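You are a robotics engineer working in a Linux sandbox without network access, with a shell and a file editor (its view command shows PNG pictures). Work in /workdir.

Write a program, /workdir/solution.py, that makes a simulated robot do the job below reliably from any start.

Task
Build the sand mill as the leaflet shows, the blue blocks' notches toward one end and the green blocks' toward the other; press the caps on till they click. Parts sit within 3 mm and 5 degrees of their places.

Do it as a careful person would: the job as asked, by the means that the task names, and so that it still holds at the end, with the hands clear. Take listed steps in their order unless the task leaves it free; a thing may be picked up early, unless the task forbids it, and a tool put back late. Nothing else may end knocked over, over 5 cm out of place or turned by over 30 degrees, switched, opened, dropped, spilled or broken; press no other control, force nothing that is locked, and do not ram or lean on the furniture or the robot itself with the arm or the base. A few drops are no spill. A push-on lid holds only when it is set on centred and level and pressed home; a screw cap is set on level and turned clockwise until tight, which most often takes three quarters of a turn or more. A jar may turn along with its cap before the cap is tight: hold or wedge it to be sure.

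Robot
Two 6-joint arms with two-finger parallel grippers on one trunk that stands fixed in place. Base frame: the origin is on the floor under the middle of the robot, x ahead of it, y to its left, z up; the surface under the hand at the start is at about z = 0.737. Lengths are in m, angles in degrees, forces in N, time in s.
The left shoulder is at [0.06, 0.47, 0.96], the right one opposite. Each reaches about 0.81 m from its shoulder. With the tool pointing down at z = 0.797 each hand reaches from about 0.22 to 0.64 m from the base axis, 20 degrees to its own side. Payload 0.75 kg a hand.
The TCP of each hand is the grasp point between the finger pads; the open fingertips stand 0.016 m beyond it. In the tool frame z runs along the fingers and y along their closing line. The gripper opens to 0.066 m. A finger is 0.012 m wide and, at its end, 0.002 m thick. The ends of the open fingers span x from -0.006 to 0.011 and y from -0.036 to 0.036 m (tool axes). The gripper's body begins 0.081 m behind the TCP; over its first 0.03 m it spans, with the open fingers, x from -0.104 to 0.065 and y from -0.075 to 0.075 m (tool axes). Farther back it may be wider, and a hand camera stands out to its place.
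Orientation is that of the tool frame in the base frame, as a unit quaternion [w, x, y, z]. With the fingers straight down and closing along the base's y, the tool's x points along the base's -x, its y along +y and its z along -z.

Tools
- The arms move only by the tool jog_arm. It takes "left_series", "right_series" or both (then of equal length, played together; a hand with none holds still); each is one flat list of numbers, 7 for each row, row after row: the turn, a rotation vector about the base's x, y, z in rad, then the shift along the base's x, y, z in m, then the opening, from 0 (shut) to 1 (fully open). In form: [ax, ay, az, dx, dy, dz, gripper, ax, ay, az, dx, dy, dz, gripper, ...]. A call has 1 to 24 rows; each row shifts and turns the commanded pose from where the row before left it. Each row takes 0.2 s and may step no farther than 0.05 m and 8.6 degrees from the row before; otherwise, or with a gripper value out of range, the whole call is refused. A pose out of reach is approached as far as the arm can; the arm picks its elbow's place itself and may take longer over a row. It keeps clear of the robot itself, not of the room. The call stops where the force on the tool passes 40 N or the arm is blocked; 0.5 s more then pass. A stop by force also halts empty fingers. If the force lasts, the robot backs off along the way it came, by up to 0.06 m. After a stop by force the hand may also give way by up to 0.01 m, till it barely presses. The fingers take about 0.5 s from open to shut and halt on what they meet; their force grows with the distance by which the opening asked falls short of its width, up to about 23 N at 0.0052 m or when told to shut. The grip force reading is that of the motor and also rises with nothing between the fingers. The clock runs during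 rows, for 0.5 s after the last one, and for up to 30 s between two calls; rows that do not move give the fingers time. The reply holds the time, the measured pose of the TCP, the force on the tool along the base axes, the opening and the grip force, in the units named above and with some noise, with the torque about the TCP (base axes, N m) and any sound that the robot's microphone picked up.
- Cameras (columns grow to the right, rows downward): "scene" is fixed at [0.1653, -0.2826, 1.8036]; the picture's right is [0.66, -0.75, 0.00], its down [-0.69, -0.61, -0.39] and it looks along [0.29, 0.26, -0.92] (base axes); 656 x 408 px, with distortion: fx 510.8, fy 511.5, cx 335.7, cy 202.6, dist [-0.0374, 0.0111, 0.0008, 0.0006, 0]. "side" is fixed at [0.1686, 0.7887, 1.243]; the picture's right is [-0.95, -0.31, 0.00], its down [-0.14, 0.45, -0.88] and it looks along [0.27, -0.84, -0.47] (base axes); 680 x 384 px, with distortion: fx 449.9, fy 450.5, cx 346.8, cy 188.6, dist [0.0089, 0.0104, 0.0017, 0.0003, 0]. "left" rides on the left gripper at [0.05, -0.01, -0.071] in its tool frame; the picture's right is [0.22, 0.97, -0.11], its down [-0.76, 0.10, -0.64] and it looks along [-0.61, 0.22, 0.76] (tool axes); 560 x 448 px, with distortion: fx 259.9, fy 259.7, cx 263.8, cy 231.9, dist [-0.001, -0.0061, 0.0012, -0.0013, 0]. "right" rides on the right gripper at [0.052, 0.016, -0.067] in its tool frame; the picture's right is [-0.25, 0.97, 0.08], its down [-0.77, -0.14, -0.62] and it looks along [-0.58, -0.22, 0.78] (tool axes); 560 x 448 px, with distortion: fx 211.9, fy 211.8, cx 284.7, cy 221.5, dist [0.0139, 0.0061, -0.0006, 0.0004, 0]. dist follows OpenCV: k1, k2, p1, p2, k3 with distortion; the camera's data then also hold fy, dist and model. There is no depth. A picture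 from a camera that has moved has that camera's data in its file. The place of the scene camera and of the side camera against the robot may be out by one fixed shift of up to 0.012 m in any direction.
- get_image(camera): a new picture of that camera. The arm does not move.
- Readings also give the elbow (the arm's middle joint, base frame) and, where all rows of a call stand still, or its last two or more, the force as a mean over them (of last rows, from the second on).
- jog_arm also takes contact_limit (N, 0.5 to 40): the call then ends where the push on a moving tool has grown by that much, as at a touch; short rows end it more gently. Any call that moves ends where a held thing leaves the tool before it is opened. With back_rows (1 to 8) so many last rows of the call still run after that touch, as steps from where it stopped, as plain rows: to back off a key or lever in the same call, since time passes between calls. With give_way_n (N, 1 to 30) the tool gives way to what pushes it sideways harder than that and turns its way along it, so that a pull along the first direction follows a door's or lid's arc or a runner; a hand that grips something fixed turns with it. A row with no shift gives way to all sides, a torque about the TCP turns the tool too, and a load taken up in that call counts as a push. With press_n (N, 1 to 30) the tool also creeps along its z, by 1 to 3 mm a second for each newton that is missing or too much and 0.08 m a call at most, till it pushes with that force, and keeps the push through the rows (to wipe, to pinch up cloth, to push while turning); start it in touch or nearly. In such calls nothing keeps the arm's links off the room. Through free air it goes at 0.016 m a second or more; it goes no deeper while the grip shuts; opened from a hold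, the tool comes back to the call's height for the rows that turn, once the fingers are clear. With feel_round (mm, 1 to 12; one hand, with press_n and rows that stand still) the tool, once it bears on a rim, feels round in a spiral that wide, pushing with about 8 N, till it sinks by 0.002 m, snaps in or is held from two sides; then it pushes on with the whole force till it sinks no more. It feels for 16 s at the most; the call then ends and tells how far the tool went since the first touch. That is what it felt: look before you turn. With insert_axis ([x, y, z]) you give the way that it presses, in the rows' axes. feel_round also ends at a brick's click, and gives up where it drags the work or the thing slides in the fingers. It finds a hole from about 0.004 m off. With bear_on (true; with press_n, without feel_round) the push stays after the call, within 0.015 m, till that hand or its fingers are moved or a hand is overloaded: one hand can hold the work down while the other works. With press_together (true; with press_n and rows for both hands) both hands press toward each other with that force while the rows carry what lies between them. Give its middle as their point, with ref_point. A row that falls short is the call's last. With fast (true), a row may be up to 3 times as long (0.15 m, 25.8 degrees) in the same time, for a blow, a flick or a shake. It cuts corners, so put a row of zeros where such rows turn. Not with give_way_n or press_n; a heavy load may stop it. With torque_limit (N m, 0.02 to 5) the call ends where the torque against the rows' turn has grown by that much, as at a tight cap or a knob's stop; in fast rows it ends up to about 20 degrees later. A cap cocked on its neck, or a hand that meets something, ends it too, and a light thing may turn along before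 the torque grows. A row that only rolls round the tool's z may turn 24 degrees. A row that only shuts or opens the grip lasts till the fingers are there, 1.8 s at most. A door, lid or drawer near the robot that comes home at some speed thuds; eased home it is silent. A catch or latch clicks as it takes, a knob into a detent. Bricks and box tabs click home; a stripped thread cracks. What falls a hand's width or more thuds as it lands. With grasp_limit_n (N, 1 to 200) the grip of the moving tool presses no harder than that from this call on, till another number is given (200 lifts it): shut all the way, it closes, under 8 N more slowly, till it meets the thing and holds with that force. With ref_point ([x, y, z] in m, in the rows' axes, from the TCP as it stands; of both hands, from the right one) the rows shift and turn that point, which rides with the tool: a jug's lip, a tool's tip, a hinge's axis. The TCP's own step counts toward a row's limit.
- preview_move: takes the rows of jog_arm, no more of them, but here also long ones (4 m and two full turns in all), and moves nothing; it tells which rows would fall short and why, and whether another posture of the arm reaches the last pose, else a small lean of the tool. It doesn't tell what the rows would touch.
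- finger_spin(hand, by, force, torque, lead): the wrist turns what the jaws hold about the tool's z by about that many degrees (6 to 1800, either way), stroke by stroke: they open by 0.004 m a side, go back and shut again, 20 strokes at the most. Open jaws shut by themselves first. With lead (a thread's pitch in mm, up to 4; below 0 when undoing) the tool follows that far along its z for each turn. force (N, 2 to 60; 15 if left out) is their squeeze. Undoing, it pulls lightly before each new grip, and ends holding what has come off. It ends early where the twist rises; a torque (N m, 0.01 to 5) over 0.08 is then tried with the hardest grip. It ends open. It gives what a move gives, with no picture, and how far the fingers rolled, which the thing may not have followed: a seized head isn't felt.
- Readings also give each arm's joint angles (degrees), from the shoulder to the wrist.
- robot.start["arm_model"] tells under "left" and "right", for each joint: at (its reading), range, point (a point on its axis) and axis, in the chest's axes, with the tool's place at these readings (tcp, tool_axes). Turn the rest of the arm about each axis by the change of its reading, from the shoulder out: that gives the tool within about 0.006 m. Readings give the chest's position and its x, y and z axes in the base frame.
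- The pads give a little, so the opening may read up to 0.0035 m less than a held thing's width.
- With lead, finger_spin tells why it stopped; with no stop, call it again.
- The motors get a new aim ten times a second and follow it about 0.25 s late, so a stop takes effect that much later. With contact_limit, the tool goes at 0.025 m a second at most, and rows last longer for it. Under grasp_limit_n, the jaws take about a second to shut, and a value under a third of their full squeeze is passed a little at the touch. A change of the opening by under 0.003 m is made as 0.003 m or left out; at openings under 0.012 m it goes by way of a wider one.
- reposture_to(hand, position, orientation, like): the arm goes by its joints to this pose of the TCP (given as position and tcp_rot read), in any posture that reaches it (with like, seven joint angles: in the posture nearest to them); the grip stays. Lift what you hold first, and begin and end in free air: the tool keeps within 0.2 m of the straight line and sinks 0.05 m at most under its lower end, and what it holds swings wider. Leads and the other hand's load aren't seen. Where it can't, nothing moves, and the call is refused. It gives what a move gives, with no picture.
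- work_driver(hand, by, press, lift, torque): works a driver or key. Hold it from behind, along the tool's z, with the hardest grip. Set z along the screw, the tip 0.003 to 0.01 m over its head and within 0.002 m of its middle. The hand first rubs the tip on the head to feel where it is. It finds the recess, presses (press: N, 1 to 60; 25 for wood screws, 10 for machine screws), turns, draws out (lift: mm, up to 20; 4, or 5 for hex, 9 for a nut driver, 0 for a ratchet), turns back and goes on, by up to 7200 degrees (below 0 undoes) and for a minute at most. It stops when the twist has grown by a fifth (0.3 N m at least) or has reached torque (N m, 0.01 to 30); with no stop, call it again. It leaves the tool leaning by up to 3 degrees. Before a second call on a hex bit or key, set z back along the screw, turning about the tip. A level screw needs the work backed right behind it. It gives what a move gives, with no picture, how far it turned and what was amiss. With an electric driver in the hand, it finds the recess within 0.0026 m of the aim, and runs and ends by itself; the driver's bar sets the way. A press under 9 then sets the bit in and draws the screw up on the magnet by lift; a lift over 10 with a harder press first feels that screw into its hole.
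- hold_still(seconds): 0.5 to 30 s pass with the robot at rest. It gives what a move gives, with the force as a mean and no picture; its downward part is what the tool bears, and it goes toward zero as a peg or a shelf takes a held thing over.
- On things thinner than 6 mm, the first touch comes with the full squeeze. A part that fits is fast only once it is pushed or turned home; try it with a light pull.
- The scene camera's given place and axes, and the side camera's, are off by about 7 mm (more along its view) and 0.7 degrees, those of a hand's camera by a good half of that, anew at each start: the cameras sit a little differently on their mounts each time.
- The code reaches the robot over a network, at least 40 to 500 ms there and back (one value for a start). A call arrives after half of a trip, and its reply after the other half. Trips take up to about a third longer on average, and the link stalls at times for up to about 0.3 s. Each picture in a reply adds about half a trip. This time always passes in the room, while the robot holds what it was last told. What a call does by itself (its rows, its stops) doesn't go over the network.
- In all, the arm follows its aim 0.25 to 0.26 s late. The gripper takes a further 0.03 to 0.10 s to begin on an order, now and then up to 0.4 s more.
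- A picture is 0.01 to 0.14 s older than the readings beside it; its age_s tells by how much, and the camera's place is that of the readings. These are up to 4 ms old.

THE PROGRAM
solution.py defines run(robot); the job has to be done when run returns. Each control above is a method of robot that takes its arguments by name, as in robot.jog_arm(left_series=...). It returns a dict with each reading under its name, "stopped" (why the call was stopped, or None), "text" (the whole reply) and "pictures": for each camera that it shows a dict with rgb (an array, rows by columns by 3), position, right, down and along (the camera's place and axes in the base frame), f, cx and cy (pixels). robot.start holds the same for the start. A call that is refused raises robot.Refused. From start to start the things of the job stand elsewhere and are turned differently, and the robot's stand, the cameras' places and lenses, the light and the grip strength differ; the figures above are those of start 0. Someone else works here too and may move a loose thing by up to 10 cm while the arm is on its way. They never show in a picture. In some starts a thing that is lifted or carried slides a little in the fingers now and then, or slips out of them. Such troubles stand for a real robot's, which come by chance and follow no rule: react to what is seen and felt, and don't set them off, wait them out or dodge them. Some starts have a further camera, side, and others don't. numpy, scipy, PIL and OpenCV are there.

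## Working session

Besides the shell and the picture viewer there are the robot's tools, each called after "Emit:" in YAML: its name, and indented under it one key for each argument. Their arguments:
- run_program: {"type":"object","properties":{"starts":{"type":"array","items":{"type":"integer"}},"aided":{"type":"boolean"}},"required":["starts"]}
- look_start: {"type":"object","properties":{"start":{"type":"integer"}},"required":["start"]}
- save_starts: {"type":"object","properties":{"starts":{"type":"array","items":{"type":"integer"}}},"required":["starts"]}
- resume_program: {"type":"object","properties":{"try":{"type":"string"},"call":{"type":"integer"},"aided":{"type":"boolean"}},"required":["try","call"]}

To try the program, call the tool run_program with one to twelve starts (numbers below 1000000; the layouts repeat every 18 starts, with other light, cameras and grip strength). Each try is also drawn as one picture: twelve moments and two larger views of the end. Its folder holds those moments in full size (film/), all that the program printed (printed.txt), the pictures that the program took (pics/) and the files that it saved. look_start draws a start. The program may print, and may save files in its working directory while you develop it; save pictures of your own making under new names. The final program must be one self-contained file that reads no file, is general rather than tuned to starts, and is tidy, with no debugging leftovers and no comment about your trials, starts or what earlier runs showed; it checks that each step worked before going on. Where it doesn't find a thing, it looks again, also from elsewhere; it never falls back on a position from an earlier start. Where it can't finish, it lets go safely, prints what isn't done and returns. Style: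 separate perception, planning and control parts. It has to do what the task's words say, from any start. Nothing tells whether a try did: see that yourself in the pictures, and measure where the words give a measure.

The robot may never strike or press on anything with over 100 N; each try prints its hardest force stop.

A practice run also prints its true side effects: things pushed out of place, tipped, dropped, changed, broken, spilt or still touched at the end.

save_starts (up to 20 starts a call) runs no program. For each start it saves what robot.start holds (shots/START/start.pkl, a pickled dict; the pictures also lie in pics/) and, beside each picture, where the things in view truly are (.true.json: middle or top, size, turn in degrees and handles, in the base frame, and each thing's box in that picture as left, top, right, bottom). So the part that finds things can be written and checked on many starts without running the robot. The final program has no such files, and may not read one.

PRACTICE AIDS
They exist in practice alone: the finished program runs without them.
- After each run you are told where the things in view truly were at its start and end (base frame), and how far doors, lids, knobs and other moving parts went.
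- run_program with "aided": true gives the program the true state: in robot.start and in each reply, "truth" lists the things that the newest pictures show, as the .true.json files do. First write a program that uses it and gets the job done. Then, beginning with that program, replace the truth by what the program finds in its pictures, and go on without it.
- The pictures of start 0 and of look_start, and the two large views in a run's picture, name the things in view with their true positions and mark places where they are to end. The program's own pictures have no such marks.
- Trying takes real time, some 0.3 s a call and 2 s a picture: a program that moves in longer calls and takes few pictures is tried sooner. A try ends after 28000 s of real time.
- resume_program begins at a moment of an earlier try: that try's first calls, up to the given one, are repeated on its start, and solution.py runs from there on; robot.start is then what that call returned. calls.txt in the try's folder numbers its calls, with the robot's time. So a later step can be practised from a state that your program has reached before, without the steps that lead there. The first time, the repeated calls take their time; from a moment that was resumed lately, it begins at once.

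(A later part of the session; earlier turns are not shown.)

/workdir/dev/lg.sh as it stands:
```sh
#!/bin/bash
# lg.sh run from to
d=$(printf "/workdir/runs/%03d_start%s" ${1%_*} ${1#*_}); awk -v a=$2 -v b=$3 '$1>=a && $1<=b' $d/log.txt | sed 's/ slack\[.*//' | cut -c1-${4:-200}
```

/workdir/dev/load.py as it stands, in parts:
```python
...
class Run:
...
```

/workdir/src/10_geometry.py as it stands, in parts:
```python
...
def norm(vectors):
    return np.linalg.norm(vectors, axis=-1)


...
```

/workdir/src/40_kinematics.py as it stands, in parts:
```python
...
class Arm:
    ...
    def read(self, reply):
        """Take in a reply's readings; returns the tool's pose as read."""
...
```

```bash
cd /workdir && export OMP_NUM_THREADS=1 OPENBLAS_NUM_THREADS=1; cat > dev/trk.py <<'E'
exec(open('/workdir/dev/load.py').read())
# trk.py run name : when a thing truly moved
R=Run(sys.argv[1]); last=None
for i,(n,k,o) in enumerate(R.log):
    for t in (o.get('truth') or []) if isinstance(o,dict) and n=='get_image' else []:
        if sys.argv[2] in t['name']:
            if last is None or norm(np.array(t['centre'])-last[1])>0.003: print('seen',last and last[0],'->',i+1,t['centre'],t.get('tilt'),t.get('size')); last=[i+1,np.array(t['centre'])]
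            last[0]=i+1
E
python3 dev/trk.py 21_116 pail; dev/lg.sh 21_116 91 102 130 | grep -v see; dev/lg.sh 21_109 690 803 170 | grep -v "settle\|glide" | head -24
```

```text
seen None -> 7 [0.678, -0.521, 0.88] None None
seen 51 -> 51 [0.729, -0.506, 0.82] 0 [0.161, 0.159, 0.15]
seen 51 -> 54 [0.678, -0.521, 0.88] None None
seen 300 -> 300 [0.729, -0.506, 0.82] 0 [0.161, 0.159, 0.15]
seen 300 -> 305 [0.678, -0.521, 0.88] None None
seen 305 -> 305 [0.729, -0.506, 0.82] 0 [0.161, 0.159, 0.15]
seen 305 -> 313 [0.678, -0.521, 0.88] None None
seen 468 -> 468 [0.729, -0.506, 0.82] 0 [0.161, 0.159, 0.15]
seen 468 -> 470 [0.678, -0.521, 0.88] None None
seen 470 -> 470 [0.729, -0.506, 0.82] 0 [0.161, 0.159, 0.15]
seen 470 -> 473 [0.678, -0.521, 0.88] None None
seen 473 -> 473 [0.729, -0.506, 0.82] 0 [0.161, 0.159, 0.15]
seen 473 -> 479 [0.678, -0.521, 0.88] None None
seen 492 -> 492 [0.729, -0.506, 0.82] 0 [0.161, 0.159, 0.15]
seen 492 -> 501 [0.678, -0.521, 0.88] None None
seen 501 -> 501 [0.729, -0.506, 0.82] 0 [0.161, 0.159, 0.15]
seen 501 -> 503 [0.678, -0.521, 0.88] None None
seen 503 -> 503 [0.729, -0.506, 0.82] 0 [0.161, 0.159, 0.15]
seen 503 -> 506 [0.678, -0.521, 0.88] None None
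seen 506 -> 506 [0.729, -0.506, 0.82] 0 [0.161, 0.159, 0.15]
seen 506 -> 542 [0.678, -0.521, 0.88] None None
seen 542 -> 542 [0.729, -0.506, 0.82] 0 [0.161, 0.159, 0.15]
seen 544 -> 544 [0.678, -0.521, 0.88] None None
seen 544 -> 548 [0.729, -0.506, 0.82] 0 [0.161, 0.159, 0.15]
seen 548 -> 548 [0.678, -0.521, 0.88] None None
seen 554 -> 554 [0.729, -0.506, 0.82] 0 [0.161, 0.159, 0.15]
seen 555 -> 558 [0.678, -0.521, 0.88] None None
seen 562 -> 562 [0.729, -0.506, 0.82] 0 [0.161, 0.159, 0.15]
seen 562 -> 567 [0.678, -0.521, 0.88] None None
seen 567 -> 567 [0.729, -0.506, 0.82] 0 [0.161, 0.159, 0.15]
seen 567 -> 571 [0.672, -0.518, 0.791] None None
seen 571 -> 571 [0.658, -0.596, 0.817] 80 [0.161, 0.159, 0.15]
seen 571 -> 577 [0.697, -0.509, 0.776] None None
seen 577 -> 577 [0.721, -0.578, 0.817] 80 [0.161, 0.159, 0.15]
seen 577 -> 579 [0.697, -0.509, 0.776] None None
seen 579 -> 579 [0.721, -0.578, 0.817] 80 [0.161, 0.159, 0.15]
seen 579 -> 582 [0.697, -0.509, 0.776] None None
seen 582 -> 582 [0.721, -0.578, 0.817] 80 [0.161, 0.159, 0.15]
seen 582 -> 694 [0.697, -0.509, 0.776] None None
seen 811 -> 811 [0.721, -0.578, 0.817] 80 [0.161, 0.159, 0.15]
seen 811 -> 813 [0.697, -0.509, 0.776] None None
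seen 813 -> 813 [0.721, -0.578, 0.817] 80 [0.161, 0.159, 0.15]
seen 813 -> 817 [0.697, -0.509, 0.776] None None
seen 817 -> 817 [0.721, -0.578, 0.817] 80 [0.161, 0.159, 0.15]
  91 180 TRANSFER blue block left seat cost 3.9 from [344.5 109.4] to [351.3 -106.9] spot [-48. 0. 44.] tilt 39 lean 0
  91 180 seize
  99 206 glide z796 miss [0. -0.1 -0. 1.5 -1.1 0.1] F [-5.8 3.8 4.4]
 100 206 settle 0 [0.1 -0. 0.2 1. -1. 0.8]
 101 208 grip 0.0 -> 19.2
 102 211 ## ['stopped in row 6 (left hand): the held thing left the tool; the commanded pose is now the measured one']
 102 211 !!SETBACK left arm: the part slipped out of the fingers
 102 211 back_out
 102 211 release
 697 1224 found True None  [419.6 211.6 754.9] e[-4.4 2.6 -0.1] TRUE [([0.424, 0.209, 0.755], -78.0, 123), ([0.382, -0.02, 0.923], -111.0, 0), ([0.352, -0.079, 0.923], -1
 697 1224 TRANSFER cap left seat cost 3.3 from [411.8 209.4] to [303.5 18.9] spot [0. 0. 9.5] tilt 49 lean 0
 697 1224 seize
 700 1231 see l cap 64 d[-0.1 -0.1 0.3] e[-4.4 2.9 -1.3]
 702 1234 see l cap 64 d[-0. 0.3 -0.2] e[-4.2 2.6 -0.4]
 703 1236 grip 0.0 -> 19.2
 704 1238 insert
 705 1238 see l cap 46 d[-0. -0. 0. 0. -0.9 1.7] e[-4.6 2.8 -2.1]
 705 1238 see l cap 48 d[-0. -0. -0. 1.5 0.2 -1.4] e[-4.8 3.9 -6.6]
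 705 1238 see l cap 51 d[-0. -0. 0. 2.5 0.7 -4.5] e[-4.5 4.5 -11.4]
 705 1238 carry_over
 708 1245 see l cap 50 d[0. -0. -0. 0.6 -1.3 -1.5] e[-4.2 1.6 -1.6]
 708 1245 see l cap 47 d[-0. -0. 0. -7.3 -1.1 -2. ] e[0.3 0.4 -3.3]
 708 1245 see l cap 6 d[-0. 0. 0. 0.9 -0.4 1.1] e[-2.2 2. -19.6]
 713 1255 see lr cap 58/48 d[-0. -0. 0. 1.1 -1. -2.2] e[-6.3 0.8 -1.4] bas 75/92 d[0.1 0.4 1.1] e[-2.3 1.4 -2. ]0.3 bri 83/85 d[-0. -0. 0.1 0.4 1.1 0.1] e[-3.3 2.4 -2.2]0
 714 1258 align
 722 1266 see lr cap 50/37 d[0. -0. -0. 0.5 -0.6 -1.4] e[-7.4 0.4 -1.1] bas 80/88 d[-0.2 0.5 -0.4] e[-1.8 1. -2. ]0.1 bri 76/85 d[0. -0. -0.2 0.5 -0.4 -0. ] e[-2.8 2. -2.
 728 1273 see lr cap 42/34 d[-0. -0. 0. 0.1 0.1 0.1] e[-7.2 0.1 -1.5] bas 66/86 d[0.1 -0.1 0.1] e[-1.9 1.1 -2.1]0.1 bri 75/86 d[-0. 0. 0.1 -0.1 0.2 -0.1] e[-2.9 2.1 -2.3]
 731 1275 see lr cap 49/45 d[-0. -0. 0. -0. -0.1 0.1] e[-7. 0.8 -1.9] bas 67/83 d[0. 0.1 0.1] e[-1.9 1.2 -2. ]0.2 bri 77/85 d[0. -0. 0. 0. 0.1 0. ] e[-2.9 2.2 -2.2]0.2
 734 1279 see lr cap 67/44 d[-0. -0. 0. -1.9 0.9 2.8] e[-4.7 -0.4 -1.5] bas 64/86 d[-0.2 -0.5 -0.2] e[-2.4 1. -2. ]-0.0 bri 81/85 d[0. -0. -0.2 -0.6 -0.2 0. ] e[-3.4 2. -
 736 1279 see lr cap 64/48 d[0. 0. -0. -0.4 0.2 0.7] e[-3.7 -0.1 -2.9] bas 56/85 d[0.3 -0.2 -0.7] e[-2.6 0.3 -2. ]0.3 bri 78/84 d[0. 0. 0.3 -0.1 -0.7 0. ] e[-3.5 1.3 -2.2
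 737 1283 align
 744 1290 see lr cap 48/64 d[0. -0. -0. 0.5 0.1 -1.9] e[-4.6 0.7 -1.5] bas 63/89 d[-0.1 0.5 0.9] e[-2.1 1.3 -2.1]0.2 bri 76/86 d[-0. -0. -0.1 0.5 1. -0.1] e[-3.1 2.3 -2.3
 748 1294 see lr cap 48/51 d[-0. -0. 0. -0.1 -0.3 0.9] e[-4.5 0.8 -3.1] bas 61/86 d[0. 0. -0.1] e[-2.1 1.2 -2. ]0.2 bri 81/86 d[0. 0. 0. 0. -0.1 0.1] e[-3.1 2.2 -2.2]0.2
```

```bash
cd /workdir && wc -l src/* && ls dev runs | head -120
```

```text
   224 src/10_geometry.py
   106 src/20_shapes.py
   171 src/22_kinds.py
    57 src/25_colours.py
   274 src/30_views.py
   115 src/40_kinematics.py
   463 src/45_world.py
   387 src/50_planning.py
    46 src/55_planner.py
   123 src/60_control.py
   158 src/70_crew.py
   291 src/75_handling.py
    43 src/80_job.py
  2458 total
dev:
armerr.py
armerr2.py
boot.py
build.py
cam.py
col2.py
col3.py
colours.py
common.py
dr.sh
drop.json
drop.py
ed.py
exp_cam.py
exp_fric.py
exp_fric2.py
exp_survey.py
fit_base.py
fit_fingers.py
fit_hand.py
fit_parts.py
fit_parts2.py
fit_parts3.py
fp0.py
fric.py
fv.py
hooks.py
joints.py
kin0.py
lg.sh
lib0.py
load.py
mkworld.py
mont.py
ov.py
par.sh
plot.py
pshapes.py
show.py
sim.py
sum.py
svy.py
t_cap.py
t_col.py
t_fall.py
t_far.py
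t_fix.py
t_match.py
t_miss.py
t_notch.py
t_plan.py
t_red.py
t_reg.py
t_reg2.py
t_seat.py
t_survey.py
t_tint.py
trk.py
tw.py

runs:
002_start0
004_start0
005_start2
006_start16
008_start0
008_start18
009_start0
011_start1
011_start10
011_start13
011_start14
011_start5
011_start9
012_start20
012_start21
012_start22
012_start24
012_start27
012_start29
012_start32
012_start35
013_start15
013_start16
013_start3
013_start8
014_start15
014_start3
014_start8
015_start0
015_start15
015_start3
016_start15
016_start3
017_start15
017_start3
017_start4
017_start8
018_start108
018_start109
018_start110
018_start113
018_start114
018_start115
018_start117
018_start4
019_start109
019_start110
019_start117
019_start4
020_start109
020_start110
021_start109
021_start111
021_start112
021_start116
```

```bash
cd /workdir && cat src/70_crew.py src/75_handling.py src/80_job.py
```

```text
# =====================================================================================
# Control: getting about and looking around
# =====================================================================================

LOOKOUTS = np.array([
    # a hand camera's x and y, those of what it looks at, its roll; y counts toward the arm's own side
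    (0.27, 0.20, 0.50, 0.02, -35), (0.36, 0.22, 0.42, 0.00, 0), (0.45, 0.26, 0.36, 0.04, 35),
    (0.38, 0.41, 0.34, -0.02, -120), (0.33, 0.44, 0.38, 0.22, 0), (0.25, 0.53, 0.38, 0.57, 80),
    (0.23, 0.53, 0.58, 0.42, 90)])


class Crew:
    """Both arms and all cameras."""

    def __init__(self, robot):
        self.robot, self.world = robot, World(robot.start)
        self.drives = {arm: Drive(robot, arm) for arm in self.world.arms}

    def look(self, *cameras):
        self.world.carry_loads()
        return [self.world.view(name, self.robot.get_image(camera=name)["pictures"][name]) for name in cameras]

    def go(self, arm, posture):
        arm.slack = np.zeros(6)
        self.world.carry_loads()
        path = plan_path(self.world, arm, posture)
        if path is None:
            raise Setback(f"no free path for the {arm.name} arm")
        self.drives[arm].follow(path, (28 if arm.load else 40) * MM, learn=0.2)

    def park(self, *arms):
        for arm in arms:
            if abs(arm.angles - arm.park).max() > 3 * DEG:
                self.go(arm, arm.park)

    def glide(self, arm, tool, step=15 * MM):
        """Take the tool straight to a pose."""
        twist = twist_between(arm.tool(), tool)
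        path = arm.solve(slide(arm.tool(), tool, int(1.05 * norm(twist[3:]) / step) + 2)[1:])
        if not np.isfinite(path).all():
            raise Setback(f"the {arm.name} arm can't go straight there")
        self.drives[arm].follow(path, step, learn=0.2)

    def tour(self, arm, height=1.1):
        """Go from lookout to lookout, high over the table, halting at each."""
        for x, y, ahead, aside, roll in LOOKOUTS * (1, arm.side, 1, arm.side, arm.side):
            posture = arm.solve(arm.aim_camera(np.array([x, y, height]), np.array([ahead, aside, 0.76]), roll * DEG))
            if np.isfinite(posture).all():
                path = plan_path(self.world, arm, posture) if self.world.table else [posture]
                if path:
                    self.drives[arm].follow(path, learn=0.2)
                    yield self.look(arm.name)[0]

    def check_mount(self, arm):
        shots = []
        for share in (1 / 3, 2 / 3, 1):
            self.drives[arm].grip(share * FULL_OPENING)
            shots.append((self.robot.get_image(camera=arm.name)["pictures"][arm.name], arm.opening))
        return calibrate_mount(arm, shots)

    def survey(self):
        """Calibrate the arms and the cameras, and find the parts."""
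        world = self.world
        for arm, drive in self.drives.items():
            drive.follow([arm.angles - (0, 8 * DEG, 0, 0, 0, 0), arm.park])
        views = self.look(*world.fixed_cameras)
        for height in (1.1, 1.07, 1.14):
            for arm, drive in self.drives.items():
                tour, mounted = [], False
                for view in self.tour(arm, height):
                    tour.append(view)
                    mounted = mounted or (len(tour) > 4 and self.check_mount(arm))
                drive.follow([arm.park])
                for view in tour:
                    view.frame, view.clear = arm.tool(view.angles) @ arm.mount, arm.lens.clear
                views += tour
            if world.register(views):
                world.calibrate(views)
                for kind in KINDS:
                    world.discover(kind, views)
                world.calibrate(views)
                world.fixed_cameras = {name: view.frame for name, view in zip(world.fixed_cameras, views)}
                world.table = TableMap(world.level.values[0])
                world.table.update(views, world.parts)
                world.last_seen = dict.fromkeys(world.missing())
                return
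        raise Setback("the mill's base wasn't found")

    def observe(self, cameras, part, landmarks=(), **options):
        """Bring the pose of a part up to date, and that of the mill if some of its parts are given as landmarks."""
        world, views = self.world, self.look(*cameras)
        matches = world.track(views, [part, *landmarks], **options)
        for arm in world.arms:
            if arm.load is part and not borne_out(part, matches[part]) and world.find_hold(arm, views):
                matches = world.track(views, [part, *landmarks], **options)
        if landmarks and not any(borne_out(each, matches[each]) for each in landmarks):
            world.lose(world.base)
            raise Setback("the mill isn't where it was")
        if not borne_out(part, matches[part]):
            raise Setback(f"the {part.kind.name} isn't where it was")
        return views

    def inspect(self, spot, radius, distance, count):
        """So many views of the surroundings of a spot, from different sides."""
        world, views = self.world, []
        points = spot + radius * spins(2, 8)[:, :3, 0]
        for arm in sorted(world.arms, key=lambda arm: norm(arm.shoulder[:3, 3] - spot)):
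            while len(views) < count:
                posture = plan_viewpoint(world, arm, spot, points, world.parts + world.other(arm).bodies(), 58, distance,
                                         [view.frame[:3, 3] for view in views], [Body(ROOM, pose(None, spot), Numbers(radius / ROOM.high[0]))])
                if posture is None or plan_path(world, arm, posture) is None:
                    break
                self.go(arm, posture)
                views += self.look(arm.name)
            self.park(arm)
        return views

    def find(self, kind):
        """Look for a missing part: where it was last, where its colour shows, and all over the table."""
        world = self.world
        hints = [frame for frame in [world.last_seen.pop(kind, None)] if frame is not None]
        radius = norm(kind.shape.high - kind.shape.low) / 3
        self.park(*world.arms)
        views = self.look(*world.fixed_cameras)
        for frame in hints:
            views += self.inspect(frame[:3, 3], 60 * MM, 0.26, 1)
        if kind is world.next_seat().kind:
            hints.append(world.seat_frame(world.next_seat()))
        for height in (1.1, 1.06, 1.14):
            for spot in world.likely_spots(kind, views) + [frame[:3, 3] for frame in hints]:
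                near = self.inspect(spot, radius, 0.14 + 1.5 * radius, 2)
                if world.rediscover(kind, views + near, hints):
                    world.table.update(views + near, world.parts)
                    return True
            views = self.look(*world.fixed_cameras)
            for arm in world.arms:
                views += self.tour(arm, height)
                self.park(arm)
        return False

    def refresh(self):
        """See whether things are still where they were, and look for those that aren't."""
        world = self.world
        views = self.look(*world.fixed_cameras)
        world.audit(views)
        if not world.refit(views, world.base, [world.base.frame]):
            world.lose(world.base)
        needed = world.next_seat().kind
        if needed in world.missing() and all(part.seat and part.fast for part in world.of_kind(needed)):
            world.last_seen.setdefault(needed)
        for kind in KINDS:
            while kind in world.last_seen:
                if self.find(kind) and kind in world.missing():
                    world.last_seen[kind] = None
        for arm in world.arms:
            arm.slack = np.zeros(6)


# =====================================================================================
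# Control: handling one part
# =====================================================================================

class Handling:
    """Carries out a transfer."""

    def __init__(self, crew, transfer):
        self.crew, self.world, self.transfer = crew, crew.world, transfer
        self.arm, self.part, self.grasp = transfer.arm, transfer.part, transfer.grasp
        self.drive = crew.drives[self.arm]
        self.cameras = [self.arm.name]

    def run(self):
        try:
            if self.part.kind is BASE:
                self.drag()
            elif self.part.seat:
                self.push_home()
            else:
                self.take()
                self.insert() if self.transfer.seat else self.put_down()
        except Setback:
            self.back_out()
            raise

    def back_out(self):
        """Set down what is still held; else draw the hand clear and have the part looked for."""
        for way_of_letting_go in (self.set_aside, self.lay_down):
            if self.arm.load and self.drive.gripped is not None:
                with contextlib.suppress(Setback):
                    return way_of_letting_go()
        if not self.part.seat:
            self.world.lose(self.part)
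        self.release()

    def observe(self, **options):
        views = self.crew.observe(self.cameras, self.part, **options)
        if self.arm.load and norm(self.slippage() / spreads(11, 9)) > 1:
            raise Setback(f"the {self.part.kind.name} has slid in the fingers")
        return views

    def slippage(self):
        scale = self.world.scale
        return miss_at(inverse(self.arm.hold), self.grasp.tool(scale), self.grasp.spot * scale)

    def check_surroundings(self, views):
        self.world.audit(views)
        if self.world.last_seen:
            raise Setback(f"the {next(iter(self.world.last_seen)).name} has been moved")

    def seize(self):
        """Go to the part, watching it, and shut the fingers on it. Returns its pose in the tool's frame."""
        crew, arm, part, scale = self.crew, self.arm, self.part, self.world.scale
        grip = self.transfer.symmetry @ self.grasp.tool(scale, coming=True)
        planned = part.frame @ grip
        crew.park(self.world.other(arm))
        self.drive.opening = self.grasp.opening(scale)
        crew.go(arm, self.transfer.way_in[0])
        back = arm.tool(self.transfer.way_in[0])[:3, 3] - planned[:3, 3]
        for offset in [40] * int(norm(back) > 70 * MM) + [18] * self.grasp.snug + [0]:
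            self.check_surroundings(self.observe(reaches=(12, 6, 3, 2)))
            if norm(twist_between(planned, part.frame @ grip) / spreads(8, 10)) > 1:
                raise Setback(f"the {part.kind.name} has been moved")
            target = shifted(part.frame @ grip, offset * MM * unit(back))
            crew.glide(arm, target)
            if self.grasp.snug:
                self.drive.settle(target, target[:3, 3], spreads(2, 1), tries=5)
        self.observe()
        target = part.frame @ grip
        self.drive.settle(target, target[:3, 3], spreads(2.5, 2), tries=4)
        self.drive.grip(0.0)
        if not -5 * MM < arm.opening - self.grasp.width * scale < 3 * MM:
            raise Setback(f"the fingers didn't shut on the {part.kind.name}")
        self.drive.gripped = arm.opening
        in_plane = twist_between(pose(), inverse(arm.tool()) @ target) * (0, 1, 0, 1, 0, 1)
        return twisted(pose(), in_plane) @ inverse(self.grasp.tool(scale))

    def take(self):
        self.arm.hold = self.seize()
        self.arm.load = self.part
        self.crew.glide(self.arm, shifted(self.arm.tool(), self.transfer.lift * UP), 12 * MM)

    def check_hold(self):
        """See how the part sits in the fingers. If it has slid (True), make sure that it can still go to its place."""
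        arm, transfer = self.arm, self.transfer
        if not self.world.find_hold(arm, self.crew.look(arm.name)) and self.part.kind is not CAP:    # fingers may hide a cap
            raise Setback(f"the {self.part.kind.name} isn't seen in the fingers")
        if norm(self.slippage() / spreads(5, 4)) < 1:
            return False
        place = self.world.seat_frame(transfer.seat) if transfer.seat else transfer.place
        if (transfer.seat and norm(self.slippage()[3:]) > 7 * MM) or not transfer.redirect([place], 0.0, transfer.rise):
            raise Setback(f"the {self.part.kind.name} has slid too far in the fingers")
        self.grasp = self.grasp.as_held(arm.hold, self.world.scale)
        return True

    def release(self):
        """Open the fingers and draw the hand clear."""
        arm, world = self.arm, self.world
        world.carry_loads()
        arm.load = None
        self.drive.grip(self.grasp.opening(world.scale))
        obstacles = surroundings(world, self.grasp.snug and self.part) + world.other(arm).bodies()
        gap = clearances(arm.bodies(arm.angles[None]), obstacles)[0]
        way, _ = way_out(arm, arm.tool(), arm.opening, obstacles, min(gap, TIGHT) - 3 * MM)
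        if way is None:
            way = passable(arm, line(arm, arm.tool(), -50 * MM * arm.tool()[:3, 2]))
        if len(way) > 1:
            self.drive.follow(way[1:], 16 * MM)

    def drag(self):
        """Slide the base by a post, a little raised. It may swivel in the fingers, so it is watched on the way."""
        world, arm, base = self.world, self.arm, self.part
        hold = self.seize()
        tools = shifted(slide(base.frame, self.transfer.goal) @ inverse(hold), 6 * MM * UP)
        for leg in np.array_split(passable(arm, arm.solve(tools)), 3):
            self.drive.follow([arm.angles, *leg], 8 * MM)
            self.crew.glide(arm, shifted(arm.tool(), (base.frame - arm.tool() @ hold)[2, 3] * UP), 4 * MM)
            carried, post = arm.tool() @ hold, carry(arm.tool(), PINCH[None])[0]
            swivelled = pose(turn(2, np.array([0, -12, 12, -24, 24, -36, 36]) * DEG), post) @ shifted(carried, -post)
            base.frame = world.standing(BASE, 0, heading(carried), carried[:3, 3])
            if not world.refit(self.crew.look(arm.name), base, world.standing(BASE, 0, heading(swivelled), swivelled[:, :3, 3])):
                raise Setback("the base hasn't followed the hand")
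            if abs(wrap(heading(base.frame) - heading(carried))) > 12 * DEG:
                break
        self.release()
        self.observe(reaches=WIDE)

    def goal_at(self, height):
        return shifted(self.transfer.goal, height * UP)

    def tool_at(self, height):
        """The tool's pose that holds the part so far above its goal."""
        return self.goal_at(height) @ inverse(self.arm.hold)

    def height(self):
        """How far above its goal the part is, at the end that has farthest to go."""
        corners = self.part.shape.outline * self.world.scale
        return (carry(self.arm.tool() @ self.arm.hold, corners) - carry(self.transfer.goal, corners))[:, 2].max()

    def carry_over(self):
        posture = self.arm.solve(self.tool_at(self.transfer.rise))
        if not np.isfinite(posture).all():
            raise Setback(f"the place of the {self.part.kind.name} is out of reach")
        self.crew.go(self.arm, posture)

    def bring(self):
        self.check_hold()
        self.carry_over()
        if self.check_hold():
            self.carry_over()

    def put_down(self):
        self.bring()
        self.crew.glide(self.arm, self.tool_at(8 * MM), 12 * MM)
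        self.crew.glide(self.arm, self.tool_at(-2 * MM), 5 * MM)
        self.release()
        self.part.frame = self.transfer.place
        self.part.stance = self.world.stance_of(self.part)
        self.observe(reaches=WIDE)

    def set_aside(self):
        """Lift the part clear of the mill, and put it on the table instead."""
        arm, transfer = self.arm, self.transfer
        if transfer.seat and in_the_way(self.world, self.part):
            self.crew.glide(arm, shifted(arm.tool(), (transfer.rise - self.height()) * UP), 10 * MM)
        transfer.seat, self.cameras = None, [arm.name]
        self.crew.park(self.world.other(arm))
        for stance in table_stances(self.part.kind):
            if transfer.redirect(*clearings(self.world, self.part, stance), LIFT):
                return self.put_down()
        raise Setback(f"no place for the {self.part.kind.name}")

    def lay_down(self):
        """Lower the part as it hangs till it rests on something, and let go."""
        arm = self.arm
        while self.part.at(arm.tool() @ arm.hold).place(self.part.shape.corners)[:, 2].min() > self.world.table.level:
            target = shifted(arm.tool(), -8 * MM * UP)
            self.crew.glide(arm, target, 5 * MM)
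            if arm.tool()[2, 3] - target[2, 3] > 5 * MM:
                break
        self.release()
        self.world.lose(self.part)

    def post_observer(self):
        """Bring the other hand's camera to where it sees the part meet the mill."""
        world, arm, seat = self.world, self.arm, self.transfer.seat
        entry = self.goal_at(seat.travel * world.scale)
        hover = arm.solve(self.tool_at(seat.travel * world.scale + 5 * MM))
        column = line(arm, self.tool_at(0.0), self.transfer.rise * UP, 50 * MM)
        retreat = line(arm, self.tool_at(0.0), -0.1 * self.tool_at(0.0)[:3, 2], 50 * MM)
        swept = [body for angles in np.vstack([column, retreat]) if np.isfinite(angles).all() for body in arm.bodies(angles)]
        points = self.part.at(entry).place(self.part.kind.coat[:40])
        observer = world.other(arm)
        posture = plan_viewpoint(world, observer, entry[:3, 3], points, arm.bodies(hover), 20,
                                 other_eyes=[(arm.tool(hover) @ arm.mount)[:3, 3]], keep_clear=swept)
        if posture is None or plan_path(world, observer, posture) is None:
            self.cameras += list(world.fixed_cameras)
        else:
            self.crew.drives[observer].opening = FULL_OPENING
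            self.crew.go(observer, posture)
            self.cameras.append(observer.name)

    def observe_at_mill(self, **options):
        """Measure the part against the mill; for a cap, against its post's tip above all."""
        world, seat = self.world, self.transfer.seat
        landmarks = [world.base] + [part for part in world.of_kind(BRIDGE) if part.seat]
        focus = self.goal_at(seat.travel * world.scale)[:3, 3] if seat.kind is CAP else None
        return self.observe(landmarks=landmarks, focus=focus, **options)

    def align(self, height, aside):
        """Hold the part square over its seat."""
        half_span = norm(self.part.shape.high - self.part.shape.low) / 2
        across = 0.6 if self.part.kind is CAP else 1.0
        tolerances = spreads(min(1.25 * MM / half_span / DEG, 3.0), np.array([across, across, 2.5]))
        for _ in range(4):
            self.drive.settle(shifted(self.tool_at(height), aside), self.goal_at(height)[:3, 3], tolerances, tries=6)
            self.observe_at_mill()
            goal = shifted(self.goal_at(height), aside)
            if norm(twist_between(self.arm.tool() @ self.arm.hold, goal) / tolerances) < 1.3:
                return

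    def lower(self, aside):
        """Go down till the part is at its seat (True) or something holds it up."""
        aim = max(self.height() - 14 * MM, 0.0)
        self.crew.glide(self.arm, shifted(self.tool_at(aim), aside), 4 * MM)
        self.observe_at_mill()
        while self.height() < aim + 4.5 * MM:
            if not aim:
                return True
            aim = max(aim - 20 * MM, 0.0)
            self.crew.glide(self.arm, self.tool_at(aim), 9 * MM)
        self.observe_at_mill()
        return self.height() < 4.5 * MM

    def press(self, clicks):
        """Bear down harder and harder till the cap has clicked, and ease off."""
        angles, point, force = self.arm.angles, self.part.middle, 0
        while self.drive.clicks == clicks and force < 36:
            force += 6
            self.drive.bear_down(angles, point, force - np.array([4, 2, 0, 0]))
        if self.drive.clicks > clicks:
            self.arm.load, self.part.seat, self.part.fast = None, self.transfer.seat, True
        self.drive.bear_down(self.arm.angles, point, np.linspace(force, 0, 4))

    def insert(self):
        world, part, clicks = self.world, self.part, self.drive.clicks
        self.bring()
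        self.post_observer()
        world.audit(self.observe_at_mill(reaches=WIDE))
        hover = self.transfer.seat.travel * world.scale + 6 * MM
        for attempt in range(10):
            aside = turn(2, 137.5 * DEG * attempt)[:, 0] * 0.6 * MM * np.sqrt(max(attempt - 1, 0))
            self.crew.glide(self.arm, shifted(self.tool_at(hover), aside), 10 * MM)
            self.align(hover, aside)
            if self.lower(aside):
                break
            hover = min(self.height(), self.transfer.seat.travel * world.scale) + 6 * MM
        else:
            raise Setback(f"the {part.kind.name} doesn't go on")
        if not part.fast:
            self.press(clicks)
        self.release()
        if not part.seat:
            part.stance = None
            self.observe_at_mill()
            world.note_if_seated(part)
        if not part.seat:
            raise Setback(f"the {part.kind.name} doesn't sit right")

    def push_home(self):
        """Press a cap that is already on its post with the shut fingertips."""
        tool = self.grasp.tool(self.world.scale)
        tips = carry(tool, FINGERTIP)
        tip = tips[tips[:, 2] < tips[:, 2].min() + MM].mean(0)
        self.arm.hold = inverse(shifted(tool, self.part.shape.high * self.world.scale * UP - tip))
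        self.crew.park(self.world.other(self.arm))
        self.drive.opening = 0.0
        self.carry_over()
        self.post_observer()
        self.observe_at_mill(reaches=WIDE)
        self.crew.glide(self.arm, self.tool_at(6 * MM), 10 * MM)
        self.align(6 * MM, np.zeros(3))
        clicks = self.drive.clicks
        self.crew.glide(self.arm, self.tool_at(0.0), 4 * MM)
        self.press(clicks)
        self.crew.glide(self.arm, self.tool_at(self.transfer.rise))
        if not self.part.fast:
            raise Setback("the cap doesn't click")


# =====================================================================================
# The job
# =====================================================================================

MOST_TRANSFERS, MOST_SETBACKS_IN_A_ROW = 70, 10


def build(crew):
    """Fill the seats in the leaflet's order."""
    world, planner, setbacks = crew.world, Planner(crew.world), 0
    for _ in range(MOST_TRANSFERS):
        transfer = None
        try:
            crew.refresh()
            if seat := world.next_seat():
                transfer = planner.next_transfer(seat)
                if transfer is None:
                    for part in [part for part in world.loose() if part.kind is seat.kind][:1]:
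                        world.lose(part)
                    raise Setback(f"no way to fit the {seat.kind.name}")
                Handling(crew, transfer).run()
                setbacks = 0 if transfer.seat else setbacks
        except Setback as setback:
            print("Setback:", setback)
            setbacks += 1
            if transfer:
                planner.note_failure(transfer)
        if world.next_seat() is None or setbacks == MOST_SETBACKS_IN_A_ROW:
            return


def run(robot):
    crew = Crew(robot)
    try:
        crew.survey()
        build(crew)
        crew.park(*crew.world.arms)
    except Setback as setback:
        print("Stopped:", setback)
    undone = [seat.kind.name for seat in crew.world.open_seats()]
    print("Not fitted: " + ", ".join(undone) if undone else "The sand mill is built.")
```

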